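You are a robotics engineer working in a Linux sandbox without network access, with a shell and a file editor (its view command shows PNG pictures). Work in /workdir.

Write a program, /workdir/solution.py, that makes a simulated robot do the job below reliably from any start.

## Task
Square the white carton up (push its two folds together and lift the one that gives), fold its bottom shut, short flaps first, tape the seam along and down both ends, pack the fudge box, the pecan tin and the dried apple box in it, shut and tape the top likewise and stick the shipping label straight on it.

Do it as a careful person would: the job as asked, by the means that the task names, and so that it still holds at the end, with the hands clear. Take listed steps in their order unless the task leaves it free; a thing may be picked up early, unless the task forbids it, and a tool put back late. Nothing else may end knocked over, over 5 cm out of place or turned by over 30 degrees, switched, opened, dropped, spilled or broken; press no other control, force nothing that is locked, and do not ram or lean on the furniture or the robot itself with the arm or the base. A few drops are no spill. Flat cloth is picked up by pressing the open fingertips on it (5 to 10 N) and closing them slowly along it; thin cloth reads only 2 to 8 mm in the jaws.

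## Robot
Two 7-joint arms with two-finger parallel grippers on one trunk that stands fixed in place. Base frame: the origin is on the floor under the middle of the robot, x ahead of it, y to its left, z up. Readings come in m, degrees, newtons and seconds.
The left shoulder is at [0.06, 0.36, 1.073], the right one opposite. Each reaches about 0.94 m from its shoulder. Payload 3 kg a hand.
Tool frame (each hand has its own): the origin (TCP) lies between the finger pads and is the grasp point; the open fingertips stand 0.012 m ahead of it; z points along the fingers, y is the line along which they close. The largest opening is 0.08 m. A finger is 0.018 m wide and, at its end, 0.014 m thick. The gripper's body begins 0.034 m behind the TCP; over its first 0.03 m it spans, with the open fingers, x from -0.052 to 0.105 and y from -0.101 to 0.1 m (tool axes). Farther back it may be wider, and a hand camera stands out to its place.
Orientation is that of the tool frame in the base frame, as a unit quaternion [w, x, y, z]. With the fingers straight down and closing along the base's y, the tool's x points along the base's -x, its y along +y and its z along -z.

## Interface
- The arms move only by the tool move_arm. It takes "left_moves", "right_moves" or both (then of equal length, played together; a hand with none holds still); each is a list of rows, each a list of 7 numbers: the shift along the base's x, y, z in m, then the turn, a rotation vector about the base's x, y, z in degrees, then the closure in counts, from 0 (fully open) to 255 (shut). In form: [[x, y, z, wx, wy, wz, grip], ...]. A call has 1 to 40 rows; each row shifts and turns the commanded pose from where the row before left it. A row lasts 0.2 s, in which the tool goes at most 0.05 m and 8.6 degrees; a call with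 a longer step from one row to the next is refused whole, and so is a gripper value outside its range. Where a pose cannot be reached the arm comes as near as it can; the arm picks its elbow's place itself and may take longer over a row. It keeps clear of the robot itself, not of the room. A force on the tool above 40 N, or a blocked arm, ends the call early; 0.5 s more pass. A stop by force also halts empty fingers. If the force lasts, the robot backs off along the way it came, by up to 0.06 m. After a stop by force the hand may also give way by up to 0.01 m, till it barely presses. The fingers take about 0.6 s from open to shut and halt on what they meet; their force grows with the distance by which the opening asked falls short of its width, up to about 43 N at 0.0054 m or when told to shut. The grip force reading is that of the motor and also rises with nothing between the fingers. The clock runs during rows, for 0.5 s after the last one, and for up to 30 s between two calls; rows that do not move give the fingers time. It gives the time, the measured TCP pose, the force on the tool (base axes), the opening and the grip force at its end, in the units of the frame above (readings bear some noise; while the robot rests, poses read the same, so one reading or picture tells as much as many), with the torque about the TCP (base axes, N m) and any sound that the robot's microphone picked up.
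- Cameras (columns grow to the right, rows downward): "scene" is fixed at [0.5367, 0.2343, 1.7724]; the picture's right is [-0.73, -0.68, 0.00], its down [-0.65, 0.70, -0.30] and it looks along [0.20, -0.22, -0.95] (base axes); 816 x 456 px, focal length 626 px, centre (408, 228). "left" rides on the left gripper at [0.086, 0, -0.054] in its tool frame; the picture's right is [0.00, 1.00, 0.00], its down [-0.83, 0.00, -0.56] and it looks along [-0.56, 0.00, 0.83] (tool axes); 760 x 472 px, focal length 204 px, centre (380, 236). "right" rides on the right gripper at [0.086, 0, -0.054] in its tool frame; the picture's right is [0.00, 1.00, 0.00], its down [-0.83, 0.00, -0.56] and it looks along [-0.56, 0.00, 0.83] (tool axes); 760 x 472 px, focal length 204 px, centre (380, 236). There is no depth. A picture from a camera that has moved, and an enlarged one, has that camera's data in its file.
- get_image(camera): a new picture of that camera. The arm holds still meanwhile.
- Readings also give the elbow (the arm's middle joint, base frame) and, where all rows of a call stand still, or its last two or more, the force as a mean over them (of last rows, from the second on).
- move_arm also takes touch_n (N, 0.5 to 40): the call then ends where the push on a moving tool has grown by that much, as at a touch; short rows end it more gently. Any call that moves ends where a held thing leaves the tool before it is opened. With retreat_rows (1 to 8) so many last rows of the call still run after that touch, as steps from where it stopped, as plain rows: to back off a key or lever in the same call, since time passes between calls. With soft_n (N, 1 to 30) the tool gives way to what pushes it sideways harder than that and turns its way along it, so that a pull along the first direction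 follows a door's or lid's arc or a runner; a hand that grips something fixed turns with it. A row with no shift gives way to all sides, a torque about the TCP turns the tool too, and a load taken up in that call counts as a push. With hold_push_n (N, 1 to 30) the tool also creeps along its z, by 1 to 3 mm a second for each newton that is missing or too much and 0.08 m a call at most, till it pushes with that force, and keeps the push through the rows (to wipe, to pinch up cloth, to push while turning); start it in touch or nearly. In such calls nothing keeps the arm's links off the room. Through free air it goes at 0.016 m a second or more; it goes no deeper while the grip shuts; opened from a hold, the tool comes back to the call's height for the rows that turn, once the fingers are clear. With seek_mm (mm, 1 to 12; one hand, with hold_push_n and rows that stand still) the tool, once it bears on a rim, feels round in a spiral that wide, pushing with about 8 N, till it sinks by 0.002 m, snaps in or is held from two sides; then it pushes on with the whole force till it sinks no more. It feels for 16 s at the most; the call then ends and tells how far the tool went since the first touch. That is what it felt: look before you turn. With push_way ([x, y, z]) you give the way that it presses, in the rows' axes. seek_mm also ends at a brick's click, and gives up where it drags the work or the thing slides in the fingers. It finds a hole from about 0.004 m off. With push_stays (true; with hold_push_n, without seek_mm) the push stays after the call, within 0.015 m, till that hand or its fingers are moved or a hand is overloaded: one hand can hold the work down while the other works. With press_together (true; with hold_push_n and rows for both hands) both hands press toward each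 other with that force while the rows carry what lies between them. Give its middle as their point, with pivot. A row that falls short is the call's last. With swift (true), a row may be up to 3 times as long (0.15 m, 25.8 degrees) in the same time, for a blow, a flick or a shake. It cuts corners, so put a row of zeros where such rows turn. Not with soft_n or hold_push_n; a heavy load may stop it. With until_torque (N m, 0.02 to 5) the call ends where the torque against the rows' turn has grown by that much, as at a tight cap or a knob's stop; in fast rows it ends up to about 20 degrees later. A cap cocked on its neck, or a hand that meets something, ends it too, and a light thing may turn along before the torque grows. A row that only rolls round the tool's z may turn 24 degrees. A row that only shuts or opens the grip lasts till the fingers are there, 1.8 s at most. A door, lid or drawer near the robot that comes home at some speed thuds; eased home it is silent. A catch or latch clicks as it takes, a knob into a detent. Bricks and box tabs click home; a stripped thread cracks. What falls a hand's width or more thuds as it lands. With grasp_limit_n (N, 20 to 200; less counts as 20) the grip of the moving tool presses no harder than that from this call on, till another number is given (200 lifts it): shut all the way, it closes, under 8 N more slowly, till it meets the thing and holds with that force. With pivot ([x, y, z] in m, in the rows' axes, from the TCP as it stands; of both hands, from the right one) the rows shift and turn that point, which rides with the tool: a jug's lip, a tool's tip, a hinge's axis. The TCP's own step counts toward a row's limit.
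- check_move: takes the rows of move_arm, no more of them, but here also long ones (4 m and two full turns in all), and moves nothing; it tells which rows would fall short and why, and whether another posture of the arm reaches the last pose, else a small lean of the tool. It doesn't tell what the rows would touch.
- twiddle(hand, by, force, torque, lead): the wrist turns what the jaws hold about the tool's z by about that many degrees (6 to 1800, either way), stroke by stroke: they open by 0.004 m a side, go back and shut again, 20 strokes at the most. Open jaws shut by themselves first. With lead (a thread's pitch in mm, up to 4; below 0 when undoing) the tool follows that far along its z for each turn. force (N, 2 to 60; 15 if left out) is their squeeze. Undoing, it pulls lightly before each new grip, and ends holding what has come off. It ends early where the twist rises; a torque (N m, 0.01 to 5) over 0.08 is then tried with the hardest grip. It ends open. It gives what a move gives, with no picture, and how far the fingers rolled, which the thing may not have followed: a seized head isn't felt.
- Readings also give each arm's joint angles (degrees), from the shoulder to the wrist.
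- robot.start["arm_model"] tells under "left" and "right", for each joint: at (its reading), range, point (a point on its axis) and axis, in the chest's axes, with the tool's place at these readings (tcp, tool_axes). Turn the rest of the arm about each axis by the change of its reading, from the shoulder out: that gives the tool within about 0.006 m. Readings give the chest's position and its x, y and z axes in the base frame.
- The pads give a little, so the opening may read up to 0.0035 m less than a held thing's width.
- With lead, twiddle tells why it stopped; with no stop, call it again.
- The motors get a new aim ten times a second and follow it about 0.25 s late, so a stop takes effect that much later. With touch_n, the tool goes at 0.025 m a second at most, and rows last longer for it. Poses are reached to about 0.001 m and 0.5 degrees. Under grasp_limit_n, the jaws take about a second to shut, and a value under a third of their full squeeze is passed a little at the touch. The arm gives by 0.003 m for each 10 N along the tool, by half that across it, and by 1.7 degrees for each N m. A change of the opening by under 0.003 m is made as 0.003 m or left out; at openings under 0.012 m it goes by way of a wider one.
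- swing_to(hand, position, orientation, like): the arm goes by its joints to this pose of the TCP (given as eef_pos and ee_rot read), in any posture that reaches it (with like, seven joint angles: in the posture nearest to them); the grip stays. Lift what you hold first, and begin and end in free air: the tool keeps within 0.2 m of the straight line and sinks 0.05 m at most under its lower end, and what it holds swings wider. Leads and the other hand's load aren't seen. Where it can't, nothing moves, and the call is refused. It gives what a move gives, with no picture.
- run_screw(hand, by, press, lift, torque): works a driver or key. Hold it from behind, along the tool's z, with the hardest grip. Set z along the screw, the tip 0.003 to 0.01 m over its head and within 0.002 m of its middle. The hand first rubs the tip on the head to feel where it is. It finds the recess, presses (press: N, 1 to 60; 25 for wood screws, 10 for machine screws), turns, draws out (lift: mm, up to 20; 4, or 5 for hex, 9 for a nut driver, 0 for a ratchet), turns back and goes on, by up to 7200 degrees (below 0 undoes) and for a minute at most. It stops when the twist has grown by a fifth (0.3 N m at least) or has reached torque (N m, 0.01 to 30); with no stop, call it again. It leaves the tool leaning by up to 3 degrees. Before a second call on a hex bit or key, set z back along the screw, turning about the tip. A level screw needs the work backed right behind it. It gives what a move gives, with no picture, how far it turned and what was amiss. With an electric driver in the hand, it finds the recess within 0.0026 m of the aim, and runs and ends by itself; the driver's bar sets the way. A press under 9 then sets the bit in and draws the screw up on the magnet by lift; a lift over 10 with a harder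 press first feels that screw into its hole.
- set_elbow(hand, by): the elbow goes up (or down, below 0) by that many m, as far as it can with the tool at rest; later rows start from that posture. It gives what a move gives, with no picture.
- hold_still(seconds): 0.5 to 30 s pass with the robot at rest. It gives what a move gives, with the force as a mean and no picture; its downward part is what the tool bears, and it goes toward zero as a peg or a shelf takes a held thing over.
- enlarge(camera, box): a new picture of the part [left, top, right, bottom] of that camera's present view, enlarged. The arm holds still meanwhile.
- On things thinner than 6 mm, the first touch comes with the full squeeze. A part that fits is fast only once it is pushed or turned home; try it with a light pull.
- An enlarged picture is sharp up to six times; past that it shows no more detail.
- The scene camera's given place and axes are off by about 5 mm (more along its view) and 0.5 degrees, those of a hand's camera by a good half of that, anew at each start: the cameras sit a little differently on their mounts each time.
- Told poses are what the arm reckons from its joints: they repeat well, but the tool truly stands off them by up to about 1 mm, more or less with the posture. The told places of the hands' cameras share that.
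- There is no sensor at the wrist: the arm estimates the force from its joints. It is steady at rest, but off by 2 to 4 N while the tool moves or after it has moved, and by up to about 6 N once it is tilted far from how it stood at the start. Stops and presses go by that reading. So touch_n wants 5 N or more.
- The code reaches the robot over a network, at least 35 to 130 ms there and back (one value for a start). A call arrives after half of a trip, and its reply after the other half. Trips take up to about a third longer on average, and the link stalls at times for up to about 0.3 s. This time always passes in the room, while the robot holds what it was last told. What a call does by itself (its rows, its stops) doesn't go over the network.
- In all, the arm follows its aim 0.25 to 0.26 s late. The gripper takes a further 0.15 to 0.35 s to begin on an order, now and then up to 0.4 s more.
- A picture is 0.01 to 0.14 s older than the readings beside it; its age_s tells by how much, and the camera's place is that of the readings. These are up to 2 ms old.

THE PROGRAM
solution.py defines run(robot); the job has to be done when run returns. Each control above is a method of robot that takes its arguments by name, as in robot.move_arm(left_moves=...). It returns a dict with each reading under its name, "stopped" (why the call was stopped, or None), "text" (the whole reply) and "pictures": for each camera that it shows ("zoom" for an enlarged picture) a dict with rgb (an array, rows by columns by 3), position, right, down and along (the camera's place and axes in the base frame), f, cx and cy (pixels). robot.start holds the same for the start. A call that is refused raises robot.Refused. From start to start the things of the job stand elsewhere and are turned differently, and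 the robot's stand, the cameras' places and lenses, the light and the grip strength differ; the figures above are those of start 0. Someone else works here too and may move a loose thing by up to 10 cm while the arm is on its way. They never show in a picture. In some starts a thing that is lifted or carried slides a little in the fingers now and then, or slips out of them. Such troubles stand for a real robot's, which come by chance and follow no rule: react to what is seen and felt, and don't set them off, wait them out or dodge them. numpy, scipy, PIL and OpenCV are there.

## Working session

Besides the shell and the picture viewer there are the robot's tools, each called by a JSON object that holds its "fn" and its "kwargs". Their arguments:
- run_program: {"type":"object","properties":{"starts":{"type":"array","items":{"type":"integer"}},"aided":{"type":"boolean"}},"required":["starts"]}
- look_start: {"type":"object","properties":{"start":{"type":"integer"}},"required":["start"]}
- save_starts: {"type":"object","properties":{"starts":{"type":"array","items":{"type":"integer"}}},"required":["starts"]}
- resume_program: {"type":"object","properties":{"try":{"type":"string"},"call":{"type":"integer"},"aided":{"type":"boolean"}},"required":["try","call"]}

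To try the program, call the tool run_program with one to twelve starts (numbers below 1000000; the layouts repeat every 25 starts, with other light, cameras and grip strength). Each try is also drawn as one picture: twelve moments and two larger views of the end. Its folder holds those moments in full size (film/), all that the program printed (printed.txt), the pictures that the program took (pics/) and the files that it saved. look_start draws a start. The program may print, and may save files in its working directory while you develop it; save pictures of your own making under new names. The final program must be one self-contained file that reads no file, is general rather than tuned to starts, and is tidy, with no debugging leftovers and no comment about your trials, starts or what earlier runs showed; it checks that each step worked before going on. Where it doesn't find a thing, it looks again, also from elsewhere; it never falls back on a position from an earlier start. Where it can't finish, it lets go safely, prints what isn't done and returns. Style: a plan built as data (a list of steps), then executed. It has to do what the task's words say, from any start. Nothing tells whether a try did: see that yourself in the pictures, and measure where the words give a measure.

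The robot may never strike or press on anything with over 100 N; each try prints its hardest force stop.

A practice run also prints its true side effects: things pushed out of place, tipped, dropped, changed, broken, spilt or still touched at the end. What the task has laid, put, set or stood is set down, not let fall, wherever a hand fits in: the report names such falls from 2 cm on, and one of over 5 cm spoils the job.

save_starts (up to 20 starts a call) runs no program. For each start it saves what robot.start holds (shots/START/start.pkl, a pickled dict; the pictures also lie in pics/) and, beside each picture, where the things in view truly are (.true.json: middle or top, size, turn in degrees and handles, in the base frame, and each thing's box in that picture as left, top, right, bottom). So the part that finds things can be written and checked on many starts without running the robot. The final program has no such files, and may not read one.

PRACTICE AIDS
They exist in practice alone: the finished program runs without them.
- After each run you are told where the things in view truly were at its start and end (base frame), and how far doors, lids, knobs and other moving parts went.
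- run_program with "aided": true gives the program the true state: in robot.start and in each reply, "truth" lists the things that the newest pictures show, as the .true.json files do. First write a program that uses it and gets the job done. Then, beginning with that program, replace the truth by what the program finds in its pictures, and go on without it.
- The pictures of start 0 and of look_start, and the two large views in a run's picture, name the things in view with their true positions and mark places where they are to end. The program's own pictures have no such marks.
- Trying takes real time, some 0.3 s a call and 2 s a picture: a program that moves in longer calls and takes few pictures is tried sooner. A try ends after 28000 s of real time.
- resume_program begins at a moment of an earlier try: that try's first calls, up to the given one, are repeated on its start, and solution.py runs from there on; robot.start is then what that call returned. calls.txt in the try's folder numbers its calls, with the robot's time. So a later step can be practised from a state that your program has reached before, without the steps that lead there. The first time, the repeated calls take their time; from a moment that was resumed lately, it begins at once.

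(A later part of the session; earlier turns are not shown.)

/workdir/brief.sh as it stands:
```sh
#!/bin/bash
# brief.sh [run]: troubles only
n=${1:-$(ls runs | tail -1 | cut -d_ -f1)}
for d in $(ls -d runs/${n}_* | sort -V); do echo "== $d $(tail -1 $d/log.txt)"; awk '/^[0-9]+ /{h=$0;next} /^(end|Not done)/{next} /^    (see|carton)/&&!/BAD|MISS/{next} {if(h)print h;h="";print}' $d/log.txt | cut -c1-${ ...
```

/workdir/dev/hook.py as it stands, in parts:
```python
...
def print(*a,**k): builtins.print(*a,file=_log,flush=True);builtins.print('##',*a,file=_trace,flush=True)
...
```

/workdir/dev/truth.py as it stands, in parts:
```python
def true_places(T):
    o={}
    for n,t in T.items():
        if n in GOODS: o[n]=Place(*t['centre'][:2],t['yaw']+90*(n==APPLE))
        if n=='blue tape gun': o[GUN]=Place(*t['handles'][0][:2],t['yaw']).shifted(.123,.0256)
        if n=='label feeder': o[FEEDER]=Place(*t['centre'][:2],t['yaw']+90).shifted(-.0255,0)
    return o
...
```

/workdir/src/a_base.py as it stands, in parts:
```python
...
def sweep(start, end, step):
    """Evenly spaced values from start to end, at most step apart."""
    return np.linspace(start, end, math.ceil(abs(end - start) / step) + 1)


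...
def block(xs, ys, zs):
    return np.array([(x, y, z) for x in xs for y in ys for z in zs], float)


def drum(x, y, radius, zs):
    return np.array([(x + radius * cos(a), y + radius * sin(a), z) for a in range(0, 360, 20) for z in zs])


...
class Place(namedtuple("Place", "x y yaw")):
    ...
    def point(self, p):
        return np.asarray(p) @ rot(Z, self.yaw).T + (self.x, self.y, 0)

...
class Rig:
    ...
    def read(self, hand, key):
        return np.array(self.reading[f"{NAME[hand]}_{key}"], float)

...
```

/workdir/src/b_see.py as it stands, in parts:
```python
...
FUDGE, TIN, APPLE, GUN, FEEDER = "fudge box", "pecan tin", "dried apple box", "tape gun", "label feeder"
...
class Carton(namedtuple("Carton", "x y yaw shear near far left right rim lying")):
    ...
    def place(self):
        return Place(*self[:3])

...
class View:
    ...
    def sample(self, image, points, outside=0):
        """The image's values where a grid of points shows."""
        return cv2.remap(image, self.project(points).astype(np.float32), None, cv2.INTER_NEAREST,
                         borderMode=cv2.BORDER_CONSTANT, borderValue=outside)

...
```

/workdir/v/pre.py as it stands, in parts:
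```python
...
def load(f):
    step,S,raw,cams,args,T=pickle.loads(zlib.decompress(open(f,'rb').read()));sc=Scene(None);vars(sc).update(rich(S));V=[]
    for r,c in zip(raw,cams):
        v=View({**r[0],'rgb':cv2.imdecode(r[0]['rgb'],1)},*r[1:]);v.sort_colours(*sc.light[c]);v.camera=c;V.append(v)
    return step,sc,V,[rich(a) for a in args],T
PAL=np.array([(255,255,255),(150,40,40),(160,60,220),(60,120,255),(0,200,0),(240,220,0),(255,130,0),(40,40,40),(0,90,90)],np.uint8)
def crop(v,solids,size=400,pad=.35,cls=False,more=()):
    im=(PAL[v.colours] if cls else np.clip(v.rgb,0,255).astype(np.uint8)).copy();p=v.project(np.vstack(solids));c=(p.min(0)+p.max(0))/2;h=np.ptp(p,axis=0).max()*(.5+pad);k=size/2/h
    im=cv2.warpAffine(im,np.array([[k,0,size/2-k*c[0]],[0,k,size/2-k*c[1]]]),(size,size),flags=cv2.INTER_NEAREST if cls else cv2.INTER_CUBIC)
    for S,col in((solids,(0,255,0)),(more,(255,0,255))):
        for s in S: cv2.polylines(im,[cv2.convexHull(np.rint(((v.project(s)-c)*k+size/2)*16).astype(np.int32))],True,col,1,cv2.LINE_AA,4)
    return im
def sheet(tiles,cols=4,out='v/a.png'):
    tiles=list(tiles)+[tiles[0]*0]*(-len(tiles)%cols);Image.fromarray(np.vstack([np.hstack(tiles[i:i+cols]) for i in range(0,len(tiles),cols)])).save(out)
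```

{"fn": "run_program", "kwargs": {"starts": [1,3,5,12], "aided": true}}

```text
start 1: the program ran to its end; ended at 431 s after 245 calls; force stops 0; side effects: none; picture: runs/055_start1/film.png
truly, at the start (base frame, m): fudge box middle [0.624, -0.191, 0.758], turned -143.0 degrees; white carton inside top [0.709, 0.248, 0.818], turned -92.0 degrees; pecan tin middle [0.819, -0.345, 0.771], turned 78.0 degrees; dried apple box middle [0.624, -0.34, 0.76], turned -170.0 degrees; shipping label middle [0.768, -0.2, 0.815], turned -109.0 degrees; label feeder middle [0.792, -0.209, 0.777], turned -109.0 degrees; white carton left bottom flap middle [0.67, 0.284, 0.748], turned to 0.0 degrees (shut 90.0, open 0.0); white carton front bottom flap middle [0.665, 0.249, 0.742], turned to 0.0 degrees (shut 90.0, open 0.0); white carton left wall middle [0.755, 0.282, 0.748], turned to 2.0 degrees (shut 90.0, open 0.0); white carton back bottom flap middle [0.66, 0.1, 0.751], turned to 0.0 degrees (shut 90.0, open 0.0); white carton right bottom flap middle [0.663, 0.064, 0.744], turned to -0.0 degrees (shut 90.0, open 0.0); white carton left top flap middle [0.84, 0.279, 0.748], turned to 0.0 degrees (shut 90.0, open 0.0); white carton right wall middle [0.748, 0.061, 0.744], turned to 2.0 degrees (shut 90.0, open 0.0); white carton back wall middle [0.749, 0.097, 0.751], turned to 178.0 degrees (shut 90.0, open 0.0); white carton front top flap middle [0.842, 0.244, 0.742], turned to 0.0 degrees (shut 90.0, open 0.0)
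truly, at the end (base frame, m): white carton middle [0.59, 0.125, 0.792], turned 89.0 degrees; fudge box middle [0.658, 0.078, 0.765], turned -180.0 degrees; white carton inside top [0.667, 0.124, 0.748], turned 89.0 degrees; pecan tin middle [0.654, 0.169, 0.778], turned 106.0 degrees; dried apple box middle [0.633, -0.222, 0.76], turned -150.0 degrees; shipping label middle [0.768, -0.2, 0.815], turned -109.0 degrees; white carton left top flap middle [0.666, -0.019, 0.856], turned to -64.1 degrees (shut 90.0, open 0.0); white carton right top flap middle [0.668, 0.273, 0.856], turned to -64.6 degrees (shut 90.0, open 0.0); label feeder middle [0.792, -0.209, 0.777], turned -109.0 degrees; white carton left wall middle [0.665, 0.015, 0.792], turned to 87.4 degrees (shut 90.0, open 0.0); white carton right wall middle [0.669, 0.239, 0.792], turned to 87.4 degrees (shut 90.0, open 0.0); white carton back top flap middle [0.752, 0.129, 0.88], turned to -12.9 degrees (shut 90.0, open 0.0); white carton front top flap middle [0.57, 0.125, 0.875], turned to -32.4 degrees (shut 90.0, open 0.0); white carton left bottom flap middle [0.664, 0.053, 0.746], turned to 89.9 degrees (shut 90.0, open 0.0); white carton right bottom flap middle [0.67, 0.201, 0.746], turned to 89.9 degrees (shut 90.0, open 0.0); blue tape gun middle [0.885, 0.499, 0.769], turned -19.0 degrees
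truly, parts that move: white carton left bottom flap turns from 90 (shut) to 0 (open) degrees: 0 at the start, 0 to 108.6 on the way, 89.9 at the end; white carton front bottom flap turns from 90 (shut) to 0 (open) degrees: 0 at the start, -3.5 to 90.3 on the way, 90.2 at the end; white carton left wall turns from 90 (shut) to 0 (open) degrees: 2 at the start, 2 to 94 on the way, 87.4 at the end; white carton back bottom flap turns from 90 (shut) to 0 (open) degrees: 0 at the start, -1.5 to 90.3 on the way, 90.2 at the end; white carton right bottom flap turns from 90 (shut) to 0 (open) degrees: -0 at the start, -0 to 106 on the way, 89.9 at the end; white carton left top flap turns from 90 (shut) to 0 (open) degrees: 0 at the start, -127.2 to 0 on the way, -64.1 at the end; white carton right wall turns from 90 (shut) to 0 (open) degrees: 2 at the start, 2 to 87.5 on the way, 87.4 at the end; white carton back wall turns from 90 (shut) to 0 (open) degrees: 178 at the start, 86 to 178 on the way, 92.6 at the end

start 3: the program ran to its end; ended at 22 s after 12 calls; force stops 0; side effects: none; picture: runs/055_start3/film.png
truly, at the start (base frame, m): fudge box middle [0.703, -0.184, 0.758], turned -90.0 degrees; white carton inside top [0.608, 0.314, 0.818], turned -81.0 degrees; pecan tin middle [0.62, -0.035, 0.771], turned -77.0 degrees; dried apple box middle [0.596, -0.154, 0.76], turned 66.0 degrees; shipping label middle [0.79, -0.132, 0.815], turned -90.0 degrees; white carton left bottom flap middle [0.563, 0.342, 0.748], turned to 0.0 degrees (shut 90.0, open 0.0); white carton front bottom flap middle [0.565, 0.307, 0.742], turned to 0.0 degrees (shut 90.0, open 0.0); white carton left wall middle [0.647, 0.355, 0.748], turned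 to 2.0 degrees (shut 90.0, open 0.0); white carton back bottom flap middle [0.587, 0.159, 0.751], turned to 0.0 degrees (shut 90.0, open 0.0); white carton back wall middle [0.675, 0.172, 0.751], turned to 178.0 degrees (shut 90.0, open 0.0); white carton left top flap middle [0.731, 0.368, 0.748], turned to 0.0 degrees (shut 90.0, open 0.0); white carton front top flap middle [0.74, 0.333, 0.742], turned to 0.0 degrees (shut 90.0, open 0.0); white carton right bottom flap middle [0.596, 0.125, 0.744], turned to -0.0 degrees (shut 90.0, open 0.0); white carton back top flap middle [0.763, 0.185, 0.751], turned to 0.0 degrees (shut 90.0, open 0.0); label feeder middle [0.816, -0.132, 0.777], turned -90.0 degrees; leaflet middle [0.983, 0.249, 0.873], turned -78.0 degrees
truly, at the end (base frame, m): fudge box middle [0.703, -0.184, 0.758], turned -90.0 degrees; white carton inside top [0.608, 0.314, 0.818], turned -81.0 degrees; pecan tin middle [0.627, -0.029, 0.771], turned -93.0 degrees; dried apple box middle [0.596, -0.154, 0.76], turned 66.0 degrees; shipping label middle [0.79, -0.132, 0.815], turned -90.0 degrees; white carton right bottom flap middle [0.596, 0.125, 0.744], turned to -0.0 degrees (shut 90.0, open 0.0); white carton right wall middle [0.68, 0.137, 0.744], turned to 2.0 degrees (shut 90.0, open 0.0); white carton back bottom flap middle [0.587, 0.159, 0.751], turned to 0.0 degrees (shut 90.0, open 0.0); white carton back wall middle [0.675, 0.172, 0.751], turned to 178.0 degrees (shut 90.0, open 0.0); label feeder middle [0.816, -0.132, 0.777], turned -90.0 degrees; white carton right top flap middle [0.764, 0.15, 0.744], turned to -0.0 degrees (shut 90.0, open 0.0); white carton back top flap middle [0.763, 0.185, 0.751], turned to 0.0 degrees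 (shut 90.0, open 0.0); white carton front bottom flap middle [0.565, 0.307, 0.742], turned to 0.0 degrees (shut 90.0, open 0.0); white carton left bottom flap middle [0.563, 0.342, 0.748], turned to 0.0 degrees (shut 90.0, open 0.0); white carton front top flap middle [0.74, 0.333, 0.742], turned to 0.0 degrees (shut 90.0, open 0.0); white carton left wall middle [0.647, 0.355, 0.748], turned to 2.0 degrees (shut 90.0, open 0.0)
truly, parts that move: white carton left bottom flap turns from 90 (shut) to 0 (open) degrees: 0 at the start, 0 to 0 on the way, 0 at the end; white carton front bottom flap turns from 90 (shut) to 0 (open) degrees: 0 at the start, 0 to 0 on the way, 0 at the end; white carton left wall turns from 90 (shut) to 0 (open) degrees: 2 at the start, 2 to 2 on the way, 2 at the end; white carton back bottom flap turns from 90 (shut) to 0 (open) degrees: 0 at the start, 0 to 0 on the way, 0 at the end; white carton back wall turns from 90 (shut) to 0 (open) degrees: 178 at the start, 178 to 178 on the way, 178 at the end; white carton left top flap turns from 90 (shut) to 0 (open) degrees: 0 at the start, 0 to 0 on the way, 0 at the end; white carton front top flap turns from 90 (shut) to 0 (open) degrees: 0 at the start, 0 to 0 on the way, 0 at the end; white carton right bottom flap turns from 90 (shut) to 0 (open) degrees: -0 at the start, -0 to -0 on the way, -0 at the end

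start 5: the program ran to its end; ended at 345 s after 176 calls; force stops 0; side effects: none; picture: runs/055_start5/film.png
truly, at the start (base frame, m): fudge box middle [0.596, -0.203, 0.758], turned 36.0 degrees; white carton inside top [0.717, 0.199, 0.818], turned -96.0 degrees; pecan tin middle [0.799, -0.164, 0.771], turned -176.0 degrees; dried apple box middle [0.595, -0.376, 0.76], turned -44.0 degrees; shipping label middle [0.806, -0.283, 0.815], turned -96.0 degrees; label feeder middle [0.832, -0.285, 0.777], turned -96.0 degrees; white carton right bottom flap middle [0.658, 0.019, 0.744], turned to -0.0 degrees (shut 90.0, open 0.0); white carton left bottom flap middle [0.68, 0.238, 0.748], turned to 0.0 degrees (shut 90.0, open 0.0); white carton front bottom flap middle [0.673, 0.204, 0.742], turned to 0.0 degrees (shut 90.0, open 0.0); white carton right wall middle [0.742, 0.01, 0.744], turned to 2.0 degrees (shut 90.0, open 0.0); white carton back bottom flap middle [0.657, 0.055, 0.751], turned to 0.0 degrees (shut 90.0, open 0.0); white carton back wall middle [0.746, 0.045, 0.751], turned to 178.0 degrees (shut 90.0, open 0.0); white carton right top flap middle [0.826, 0.002, 0.744], turned to -0.0 degrees (shut 90.0, open 0.0); white carton left wall middle [0.765, 0.229, 0.748], turned to 2.0 degrees (shut 90.0, open 0.0); white carton back top flap middle [0.834, 0.036, 0.751], turned to 0.0 degrees (shut 90.0, open 0.0)
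truly, at the end (base frame, m): white carton middle [0.744, 0.098, 0.866], turned 81.0 degrees; fudge box middle [0.596, -0.203, 0.758], turned 36.0 degrees; white carton inside top [0.668, 0.111, 0.911], turned 81.0 degrees; pecan tin middle [0.718, -0.406, 0.771], turned -176.0 degrees; shipping label middle [0.806, -0.283, 0.815], turned -96.0 degrees; blue tape gun middle [0.83, 0.421, 0.769], turned -13.0 degrees; white carton left bottom flap middle [0.657, 0.038, 0.913], turned to 90.0 degrees (shut 90.0, open 0.0); white carton left wall middle [0.65, 0.001, 0.866], turned to 89.6 degrees (shut 90.0, open 0.0); white carton right top flap middle [0.686, 0.221, 0.782], turned to 0.1 degrees (shut 90.0, open 0.0); white carton back bottom flap middle [0.63, 0.118, 0.917], turned to 90.3 degrees (shut 90.0, open 0.0); white carton right wall middle [0.686, 0.222, 0.866], turned to 89.6 degrees (shut 90.0, open 0.0); white carton front bottom flap middle [0.706, 0.105, 0.917], turned to 90.3 degrees (shut 90.0, open 0.0); white carton back wall middle [0.593, 0.124, 0.866], turned to 90.4 degrees (shut 90.0, open 0.0); white carton left top flap middle [0.65, 0.001, 0.782], turned to -0.1 degrees (shut 90.0, open 0.0); white carton right bottom flap middle [0.68, 0.184, 0.913], turned to 90.0 degrees (shut 90.0, open 0.0); white carton back top flap middle [0.593, 0.124, 0.778], turned to 1.0 degrees (shut 90.0, open 0.0)
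truly, parts that move: white carton right bottom flap turns from 90 (shut) to 0 (open) degrees: -0 at the start, -0 to 106.6 on the way, 90 at the end; white carton left bottom flap turns from 90 (shut) to 0 (open) degrees: 0 at the start, 0 to 108.9 on the way, 90 at the end; white carton front bottom flap turns from 90 (shut) to 0 (open) degrees: 0 at the start, -3.7 to 90.3 on the way, 90.3 at the end; white carton right wall turns from 90 (shut) to 0 (open) degrees: 2 at the start, 2 to 89.8 on the way, 89.6 at the end; white carton back bottom flap turns from 90 (shut) to 0 (open) degrees: 0 at the start, -1.1 to 90.3 on the way, 90.3 at the end; white carton back wall turns from 90 (shut) to 0 (open) degrees: 178 at the start, 90.2 to 178 on the way, 90.4 at the end; white carton right top flap turns from 90 (shut) to 0 (open) degrees: -0 at the start, -0 to 0.1 on the way, 0.1 at the end; white carton left wall turns from 90 (shut) to 0 (open) degrees: 2 at the start, 2 to 89.8 on the way, 89.6 at the end

start 12: the program ran to its end; ended at 431 s after 243 calls; force stops 0; side effects: none; picture: runs/055_start12/film.png
truly, at the start (base frame, m): fudge box middle [0.677, -0.237, 0.758], turned 3.0 degrees; white carton inside top [0.643, 0.178, 0.818], turned -89.0 degrees; pecan tin middle [0.507, -0.434, 0.771], turned -43.0 degrees; dried apple box middle [0.642, -0.367, 0.76], turned -29.0 degrees; shipping label middle [0.803, -0.216, 0.815], turned -115.0 degrees; white carton left bottom flap middle [0.602, 0.213, 0.748], turned to 0.0 degrees (shut 90.0, open 0.0); white carton front bottom flap middle [0.599, 0.177, 0.742], turned to 0.0 degrees (shut 90.0, open 0.0); white carton left wall middle [0.687, 0.214, 0.748],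 turned to 2.0 degrees (shut 90.0, open 0.0); white carton back bottom flap middle [0.601, 0.027, 0.751], turned to 0.0 degrees (shut 90.0, open 0.0); white carton back wall middle [0.69, 0.029, 0.751], turned to 178.0 degrees (shut 90.0, open 0.0); white carton left top flap middle [0.772, 0.216, 0.748], turned to 0.0 degrees (shut 90.0, open 0.0); white carton front top flap middle [0.776, 0.18, 0.742], turned to 0.0 degrees (shut 90.0, open 0.0); white carton right bottom flap middle [0.606, -0.008, 0.744], turned to -0.0 degrees (shut 90.0, open 0.0); white carton right wall middle [0.691, -0.006, 0.744], turned to 2.0 degrees (shut 90.0, open 0.0); white carton back top flap middle [0.779, 0.031, 0.751], turned to 0.0 degrees (shut 90.0, open 0.0); label feeder middle [0.826, -0.227, 0.777], turned -115.0 degrees
truly, at the end (base frame, m): white carton middle [0.612, 0.108, 0.792], turned 91.0 degrees; fudge box middle [0.678, 0.063, 0.765], turned 2.0 degrees; white carton inside top [0.689, 0.109, 0.748], turned 91.0 degrees; pecan tin middle [0.674, 0.154, 0.778], turned -27.0 degrees; dried apple box middle [0.645, -0.368, 0.76], turned -29.0 degrees; shipping label middle [0.803, -0.216, 0.815], turned -115.0 degrees; white carton right top flap middle [0.686, 0.259, 0.855], turned to -64.7 degrees (shut 90.0, open 0.0); label feeder middle [0.826, -0.227, 0.777], turned -115.0 degrees; white carton right wall middle [0.688, 0.224, 0.792], turned to 87.4 degrees (shut 90.0, open 0.0); white carton back top flap middle [0.774, 0.117, 0.88], turned to -12.4 degrees (shut 90.0, open 0.0); white carton front top flap middle [0.592, 0.108, 0.875], turned to -32.5 degrees (shut 90.0, open 0.0); white carton left top flap middle [0.692, -0.033, 0.856], turned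 to -63.5 degrees (shut 90.0, open 0.0); blue tape gun middle [0.924, 0.407, 0.769], turned -43.0 degrees; white carton right bottom flap middle [0.69, 0.186, 0.746], turned to 89.9 degrees (shut 90.0, open 0.0); white carton back wall middle [0.766, 0.117, 0.792], turned to 92.6 degrees (shut 90.0, open 0.0); white carton left wall middle [0.69, 0.001, 0.792], turned to 87.4 degrees (shut 90.0, open 0.0)
truly, parts that move: white carton left bottom flap turns from 90 (shut) to 0 (open) degrees: 0 at the start, 0 to 107.2 on the way, 89.9 at the end; white carton front bottom flap turns from 90 (shut) to 0 (open) degrees: 0 at the start, -2.5 to 90.3 on the way, 90.2 at the end; white carton left wall turns from 90 (shut) to 0 (open) degrees: 2 at the start, 2 to 88.4 on the way, 87.4 at the end; white carton back bottom flap turns from 90 (shut) to 0 (open) degrees: 0 at the start, -1.6 to 90.3 on the way, 90.2 at the end; white carton back wall turns from 90 (shut) to 0 (open) degrees: 178 at the start, 91.6 to 178 on the way, 92.6 at the end; white carton left top flap turns from 90 (shut) to 0 (open) degrees: 0 at the start, -125.6 to 0 on the way, -63.5 at the end; white carton front top flap turns from 90 (shut) to 0 (open) degrees: 0 at the start, -36 to 5.6 on the way, -32.5 at the end; white carton right bottom flap turns from 90 (shut) to 0 (open) degrees: -0 at the start, -0 to 107.2 on the way, 89.9 at the end
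```

```bash
cd /workdir && W=330 ./brief.sh 055; tail -8 runs/055_start3/trace.txt | cut -c1-260; tail -6 runs/055_start5/trace.txt | cut -c1-260;  tail -5 runs/055_start1/trace.txt | cut -c1-260; ls runs/003_start25/pics runs/004_start0/pics pics | head -40
```

```text
== runs/055_start1 end @245 431s
5 fold the bottom's long flaps @55 102s
   ! 66 123s mo fold_long_flaps:1224 |l p[688 228 199] w4.9 F[12 4 26] q[-45 47 46 109 69 62 -35] |r p[657 38 198] w4.2 F[-10 -7 11] q[2 48 20 92 83 73 116] 
14 pack the dried apple box @238 419s
   ! 244 431s mo travel:877<pack:1342 |r p[637 -169 269] w32.0 F[-1 -1 2] q[3 13 18 113 -16 53 -102] stopped in row 10 (right hand): the held thing left the tool; the commanded pose is now the measured one
   TROUBLE 244 Trouble('a move was stopped (stopped in row 10 (right hand): the held thing left the tool; the commanded pose is now the measured one)')
Could not pack the dried apple box: a move was stopped (stopped in row 10 (right hand): the held thing left the tool; the commanded pose is now the measured one).
== runs/055_start3 end @12 22s
0 find the things @0 0s
    see 3 dried apple box MISSED BAD
    see 3 label feeder [-412 293 90] BAD
1 make room @5 3s
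   ! 11 22s mo travel:877<set_down:1043 |r p[620 -31 84] w45.6 F[-2 1 2] q[26 35 6 110 -25 28 -114] stopped in row 1 (right hand): the held thing left the tool; the commanded pose is now the measured one
   TROUBLE 11 Trouble('a move was stopped (stopped in row 1 (right hand): the held thing left the tool; the commanded pose is now the measured one)')
Could not make room: a move was stopped (stopped in row 1 (right hand): the held thing left the tool; the commanded pose is now the measured one).
== runs/055_start5 end @176 345s
0 find the things @0 0s
    see 3 label feeder [472 -2 92] BAD
3 stand it bottom up @41 87s
    carton 51 [  0.675   0.124 -10.053] [83 -4 -0 48 -0]  err [0 6 -1 3 -0 2 5 13] [0.62 0.02 0.03] BAD
4 fold the bottom's short flaps @52 105s
    carton 64 [ 0.677  0.122 -7.442] [87 -1 -0 92 93]  err [-1 9 -0 1 0 2 -2 -3] [0.44 0.01 0.03] BAD
5 fold the bottom's long flaps @65 128s
   ! 76 150s mo fold_long_flaps:1224 |l p[713 215 200] w5.5 F[12 5 29] q[-43 59 50 95 50 68 -25] |r p[644 36 200] w4.7 F[-11 2 18] q[-4 42 29 103 93 61 108] 
6 tape one half of the bottom @83 156s
    carton 123 [  0.659   0.105 -13.665] [87 51 50 89 89]  err [-1 4 -1 4 39 28 1 1] [0.7  0.03 0.06] BAD
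8 tape the other half of the bottom @139 278s
   ! 175 345s mo travel:877<set_down:1043 |l p[766 466 56] w0.0 F[2 -0 2] q[28 56 -41 97 93 32 99] stopped in row 8 (left hand): the held thing left the tool; the commanded pose is now the measured one
   TROUBLE 175 Trouble('a move was stopped (stopped in row 8 (left hand): the held thing left the tool; the commanded pose is now the measured one)')
Could not tape the other half of the bottom: a move was stopped (stopped in row 8 (left hand): the held thing left the tool; the commanded pose is now the measured one).
== runs/055_start12 end @243 431s
0 find the things @0 0s
    see 3 label feeder [-60 950 101] BAD
4 fold the bottom's short flaps @39 69s
    carton 46 [0.689 0.113 2.301] [87 -1 -1 89 106]  err [1 -4 0 -1 0 0 -31 -2] [0.54 0.01 0.  ] BAD
14 pack the dried apple box @236 417s
   ! 242 431s mo travel:877<pack:1342 |r p[648 -365 70] w31.4 F[-2 -2 2] q[-14 30 13 122 11 23 105] stopped in row 1 (right hand): the held thing left the tool; the commanded pose is now the measured one
   TROUBLE 242 Trouble('a move was stopped (stopped in row 1 (right hand): the held thing left the tool; the commanded pose is now the measured one)')
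Could not pack the dried apple box: a move was stopped (stopped in row 1 (right hand): the held thing left the tool; the commanded pose is now the measured one).
23:35:43
9 21s mo take:1034<move_aside:996 |r p[620 -31 56] w54.8 F[-2 1 1] q[26 38 4 109 -26 26 -113] 
10 22s mo take:1036<move_aside:996 |r p[620 -31 77] w55.4 F[-1 2 -0] q[26 36 5 110 -25 28 -114] 
11 22s mo travel:877<set_down:1043 |r p[620 -31 84] w45.6 F[-2 1 2] q[26 35 6 110 -25 28 -114] 
##    ! 11 22s mo travel:877<set_down:1043 |r p[620 -31 84] w45.6 F[-2 1 2] q[26 35 6 110 -25 28 -114] stopped in row 1 (right hand): the held thing left the tool; the commanded pose is now the measured one
##    TROUBLE 11 Trouble('a move was stopped (stopped in row 1 (right hand): the held thing left the tool; the commanded pose is now the measured one)')
## Could not make room: a move was stopped (stopped in row 1 (right hand): the held thing left the tool; the commanded pose is now the measured one).
## Not done: make room; square the carton up; stand it bottom up; fold the bottom's short flaps; fold the bottom's long flaps; tape one half of the bottom; turn the carton round; tape the other half of the bottom; lay the carton on its side; stand it on its bo
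## end @12 22s
175 345s mo travel:877<set_down:1043 |l p[766 466 56] w0.0 F[2 -0 2] q[28 56 -41 97 93 32 99] 
##    ! 175 345s mo travel:877<set_down:1043 |l p[766 466 56] w0.0 F[2 -0 2] q[28 56 -41 97 93 32 99] stopped in row 8 (left hand): the held thing left the tool; the commanded pose is now the measured one
##    TROUBLE 175 Trouble('a move was stopped (stopped in row 8 (left hand): the held thing left the tool; the commanded pose is now the measured one)')
## Could not tape the other half of the bottom: a move was stopped (stopped in row 8 (left hand): the held thing left the tool; the commanded pose is now the measured one).
## Not done: tape the other half of the bottom; lay the carton on its side; stand it on its bottom; spread the top flaps; pack the fudge box; pack the pecan tin; pack the dried apple box; fold the top's short flaps; fold the top's long flaps; tape one half of 
## end @176 345s
##    ! 244 431s mo travel:877<pack:1342 |r p[637 -169 269] w32.0 F[-1 -1 2] q[3 13 18 113 -16 53 -102] stopped in row 10 (right hand): the held thing left the tool; the commanded pose is now the measured one
##    TROUBLE 244 Trouble('a move was stopped (stopped in row 10 (right hand): the held thing left the tool; the commanded pose is now the measured one)')
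## Could not pack the dried apple box: a move was stopped (stopped in row 10 (right hand): the held thing left the tool; the commanded pose is now the measured one).
## Not done: pack the dried apple box; fold the top's short flaps; fold the top's long flaps; tape one half of the top; turn the carton round again; tape the other half of the top; stick the label on.
## end @245 431s
pics:ls: cannot access 'runs/003_start25/pics': No such file or directory
ls: cannot access 'runs/004_start0/pics': No such file or directory
```

```bash
cd /workdir
ls runs/05*/see_003_label.pk | wc -l; cat > v/t1.py <<'E'
exec(open('v/pre.py').read())
tiles=[]
for f in ['runs/055_start3','runs/055_start12','runs/054_start0']:
    step,sc,V,a,T=load(f+'/see_003_label.pk')
    v=V[1];print(f,sc.light)
    tiles+=[cv2.resize(np.clip(v.rgb,0,255).astype(np.uint8),None,fx=.5,fy=.5,interpolation=cv2.INTER_AREA),cv2.resize(PAL[v.colours],None,fx=.5,fy=.5,interpolation=cv2.INTER_NEAREST)]
sheet(tiles,2)
E
python3 - < v/t1.py
```

```text
12
runs/055_start3 {1: (array([ 0.021, -0.043]), np.float32(107.71356)), -1: (array([-0.005, -0.004]), np.float32(102.17462))}
runs/055_start12 {1: (array([ 0.017, -0.024]), np.float32(119.42874)), -1: (array([ 0.018, -0.02 ]), np.float32(105.966644))}
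runs/054_start0 {1: (array([ 0.078, -0.066]), np.float32(97.24878)), -1: (array([ 0.03 , -0.043]), np.float32(115.53952))}
```

View /workdir/v/a.png

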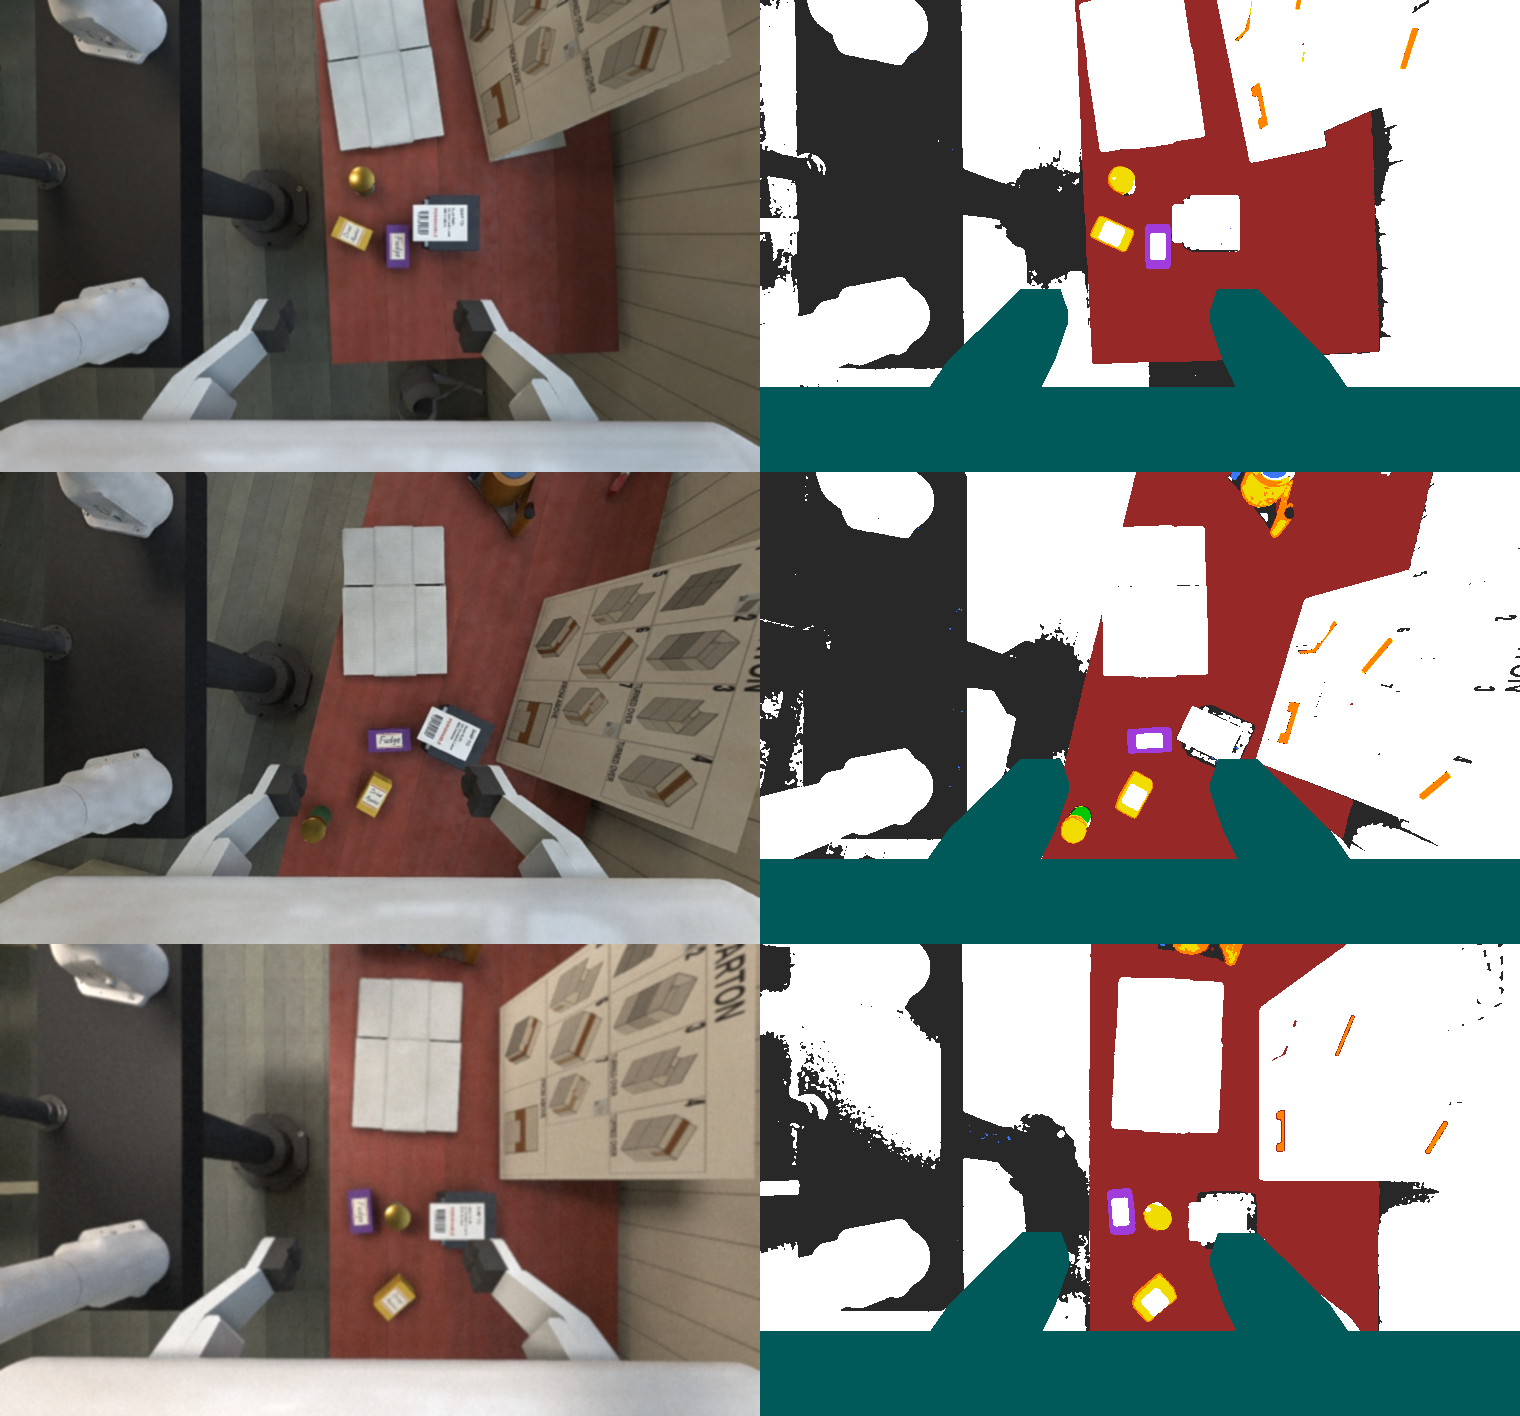

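```bash
cd /workdir && cat > v/t2.py <<'E'
exec(open('v/pre.py').read())
def st(v,sc,pts):
    rgb=v.sample(v.rgb,pts[None])[0];ok=(rgb.min(1)>0)&~v.sample(v.hidden.astype(np.uint8),pts[None])[0].astype(bool)
    if ok.sum()<3: return '-'
    rgb=rgb[ok];cast,b=sc.light[v.camera];h=np.log(rgb[:,::2]/rgb[:,1:2])-cast
    return f'{np.median(h[:,0]):5.2f} {np.median(h[:,1]):5.2f} b{np.percentile(rgb[:,1]/b,20):4.2f}-{np.percentile(rgb[:,1]/b,80):4.2f}'
for f in sorted(glob.glob('runs/05*/see_003_label.pk')):
    step,sc,V,a,T=load(f);P=true_places(T)
    if FEEDER not in P: continue
    F=P[FEEDER];v=V[1]
    print(f[5:16],'top',st(v,sc,F.point(block(sweep(-.01,.07,.005),(-.048,.048),[.07]))),'| label',st(v,sc,F.point(block(sweep(-.05,.05,.005),sweep(-.03,.03,.005),[.075]))),'| card',st(v,sc,sc.carton.place.point(block(sweep(-.1,.1,.02),sweep(-.15,.15,.02),[.01]))),'| lid',st(v,sc,P[TIN].point(drum(0,0,.018,[.062]))) if TIN in P else '','| apple',st(v,sc,P[APPLE].point(block((-.036,.036),sweep(-.018,.018,.004),[.04]))) if APPLE in P else '')
tiles=[]
for f in sorted(glob.glob('runs/053_start1/see_*carton.pk'))[:16]:
    step,sc,V,a,T=load(f)
    for v in V[:1]: tiles.append(crop(v,[a[0].place.point(block((-.1,.1),(-.13,.13),(0,.17)))][:1],380,.1))
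sheet(tiles,4)
E
python3 - < v/t2.py
```

```text
053_start1/ top -0.11  0.12 b0.53-0.55 | label -0.07  0.05 b1.42-1.81 | card -0.04  0.02 b1.46-1.55 | lid  0.16 -0.86 b0.55-0.79 | apple  0.14 -0.88 b1.28-1.33
053_start37 top -0.10  0.12 b0.50-0.53 | label -0.04  0.04 b1.39-1.87 | card -0.02  0.01 b1.52-1.65 | lid  0.21 -0.97 b0.58-0.66 | apple  0.17 -0.88 b1.32-1.35
054_start0/ top -0.08  0.11 b0.55-0.57 | label -0.02  0.03 b1.54-1.95 | card -0.01  0.00 b1.72-1.78 | lid  0.19 -0.76 b0.63-1.04 | apple  0.18 -0.84 b1.29-1.35
054_start10 top -0.11  0.14 b0.44-0.48 | label -0.06  0.05 b1.38-1.71 | card -0.05  0.02 b1.53-1.61 | lid  0.12 -0.83 b0.51-0.70 | apple  0.17 -0.88 b1.12-1.16
054_start23 top -0.10  0.11 b0.57-0.61 | label -0.03  0.03 b1.67-2.09 | card -0.02  0.00 b1.77-1.83 | lid  0.18 -0.84 b0.63-1.67 | apple  0.16 -0.89 b1.39-1.43
054_start8/ top -0.13  0.14 b0.55-0.59 | label -0.06  0.04 b1.53-2.09 | card -0.05  0.02 b1.72-1.80 | lid  0.14 -0.73 b0.75-1.43 | apple  0.14 -0.89 b1.43-1.46
055_start1/ top -0.11  0.12 b0.52-0.54 | label -0.07  0.05 b1.42-1.80 | card -0.04  0.02 b1.46-1.54 | lid  0.16 -0.84 b0.56-0.79 | apple  0.14 -0.88 b1.29-1.30
055_start12 top -0.14  0.14 b0.55-0.57 | label -0.06  0.04 b1.48-2.09 | card -0.04  0.01 b1.61-1.73 | lid  0.19 -0.90 b0.57-0.73 | apple  0.14 -0.87 b1.45-1.49
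055_start3/ top -0.12  0.15 b0.60-0.66 | label -0.04  0.04 b1.70-2.26 | card -0.05  0.02 b1.80-1.87 | lid  0.17 -0.76 b0.84-1.68 | apple  0.16 -0.89 b1.55-1.60
055_start5/ top -0.10  0.11 b0.57-0.62 | label -0.03  0.04 b1.23-2.14 | card -0.01  0.01 b1.78-1.85 | lid  0.09 -0.61 b0.86-1.60 | apple  0.30 -0.75 b0.84-1.54
```

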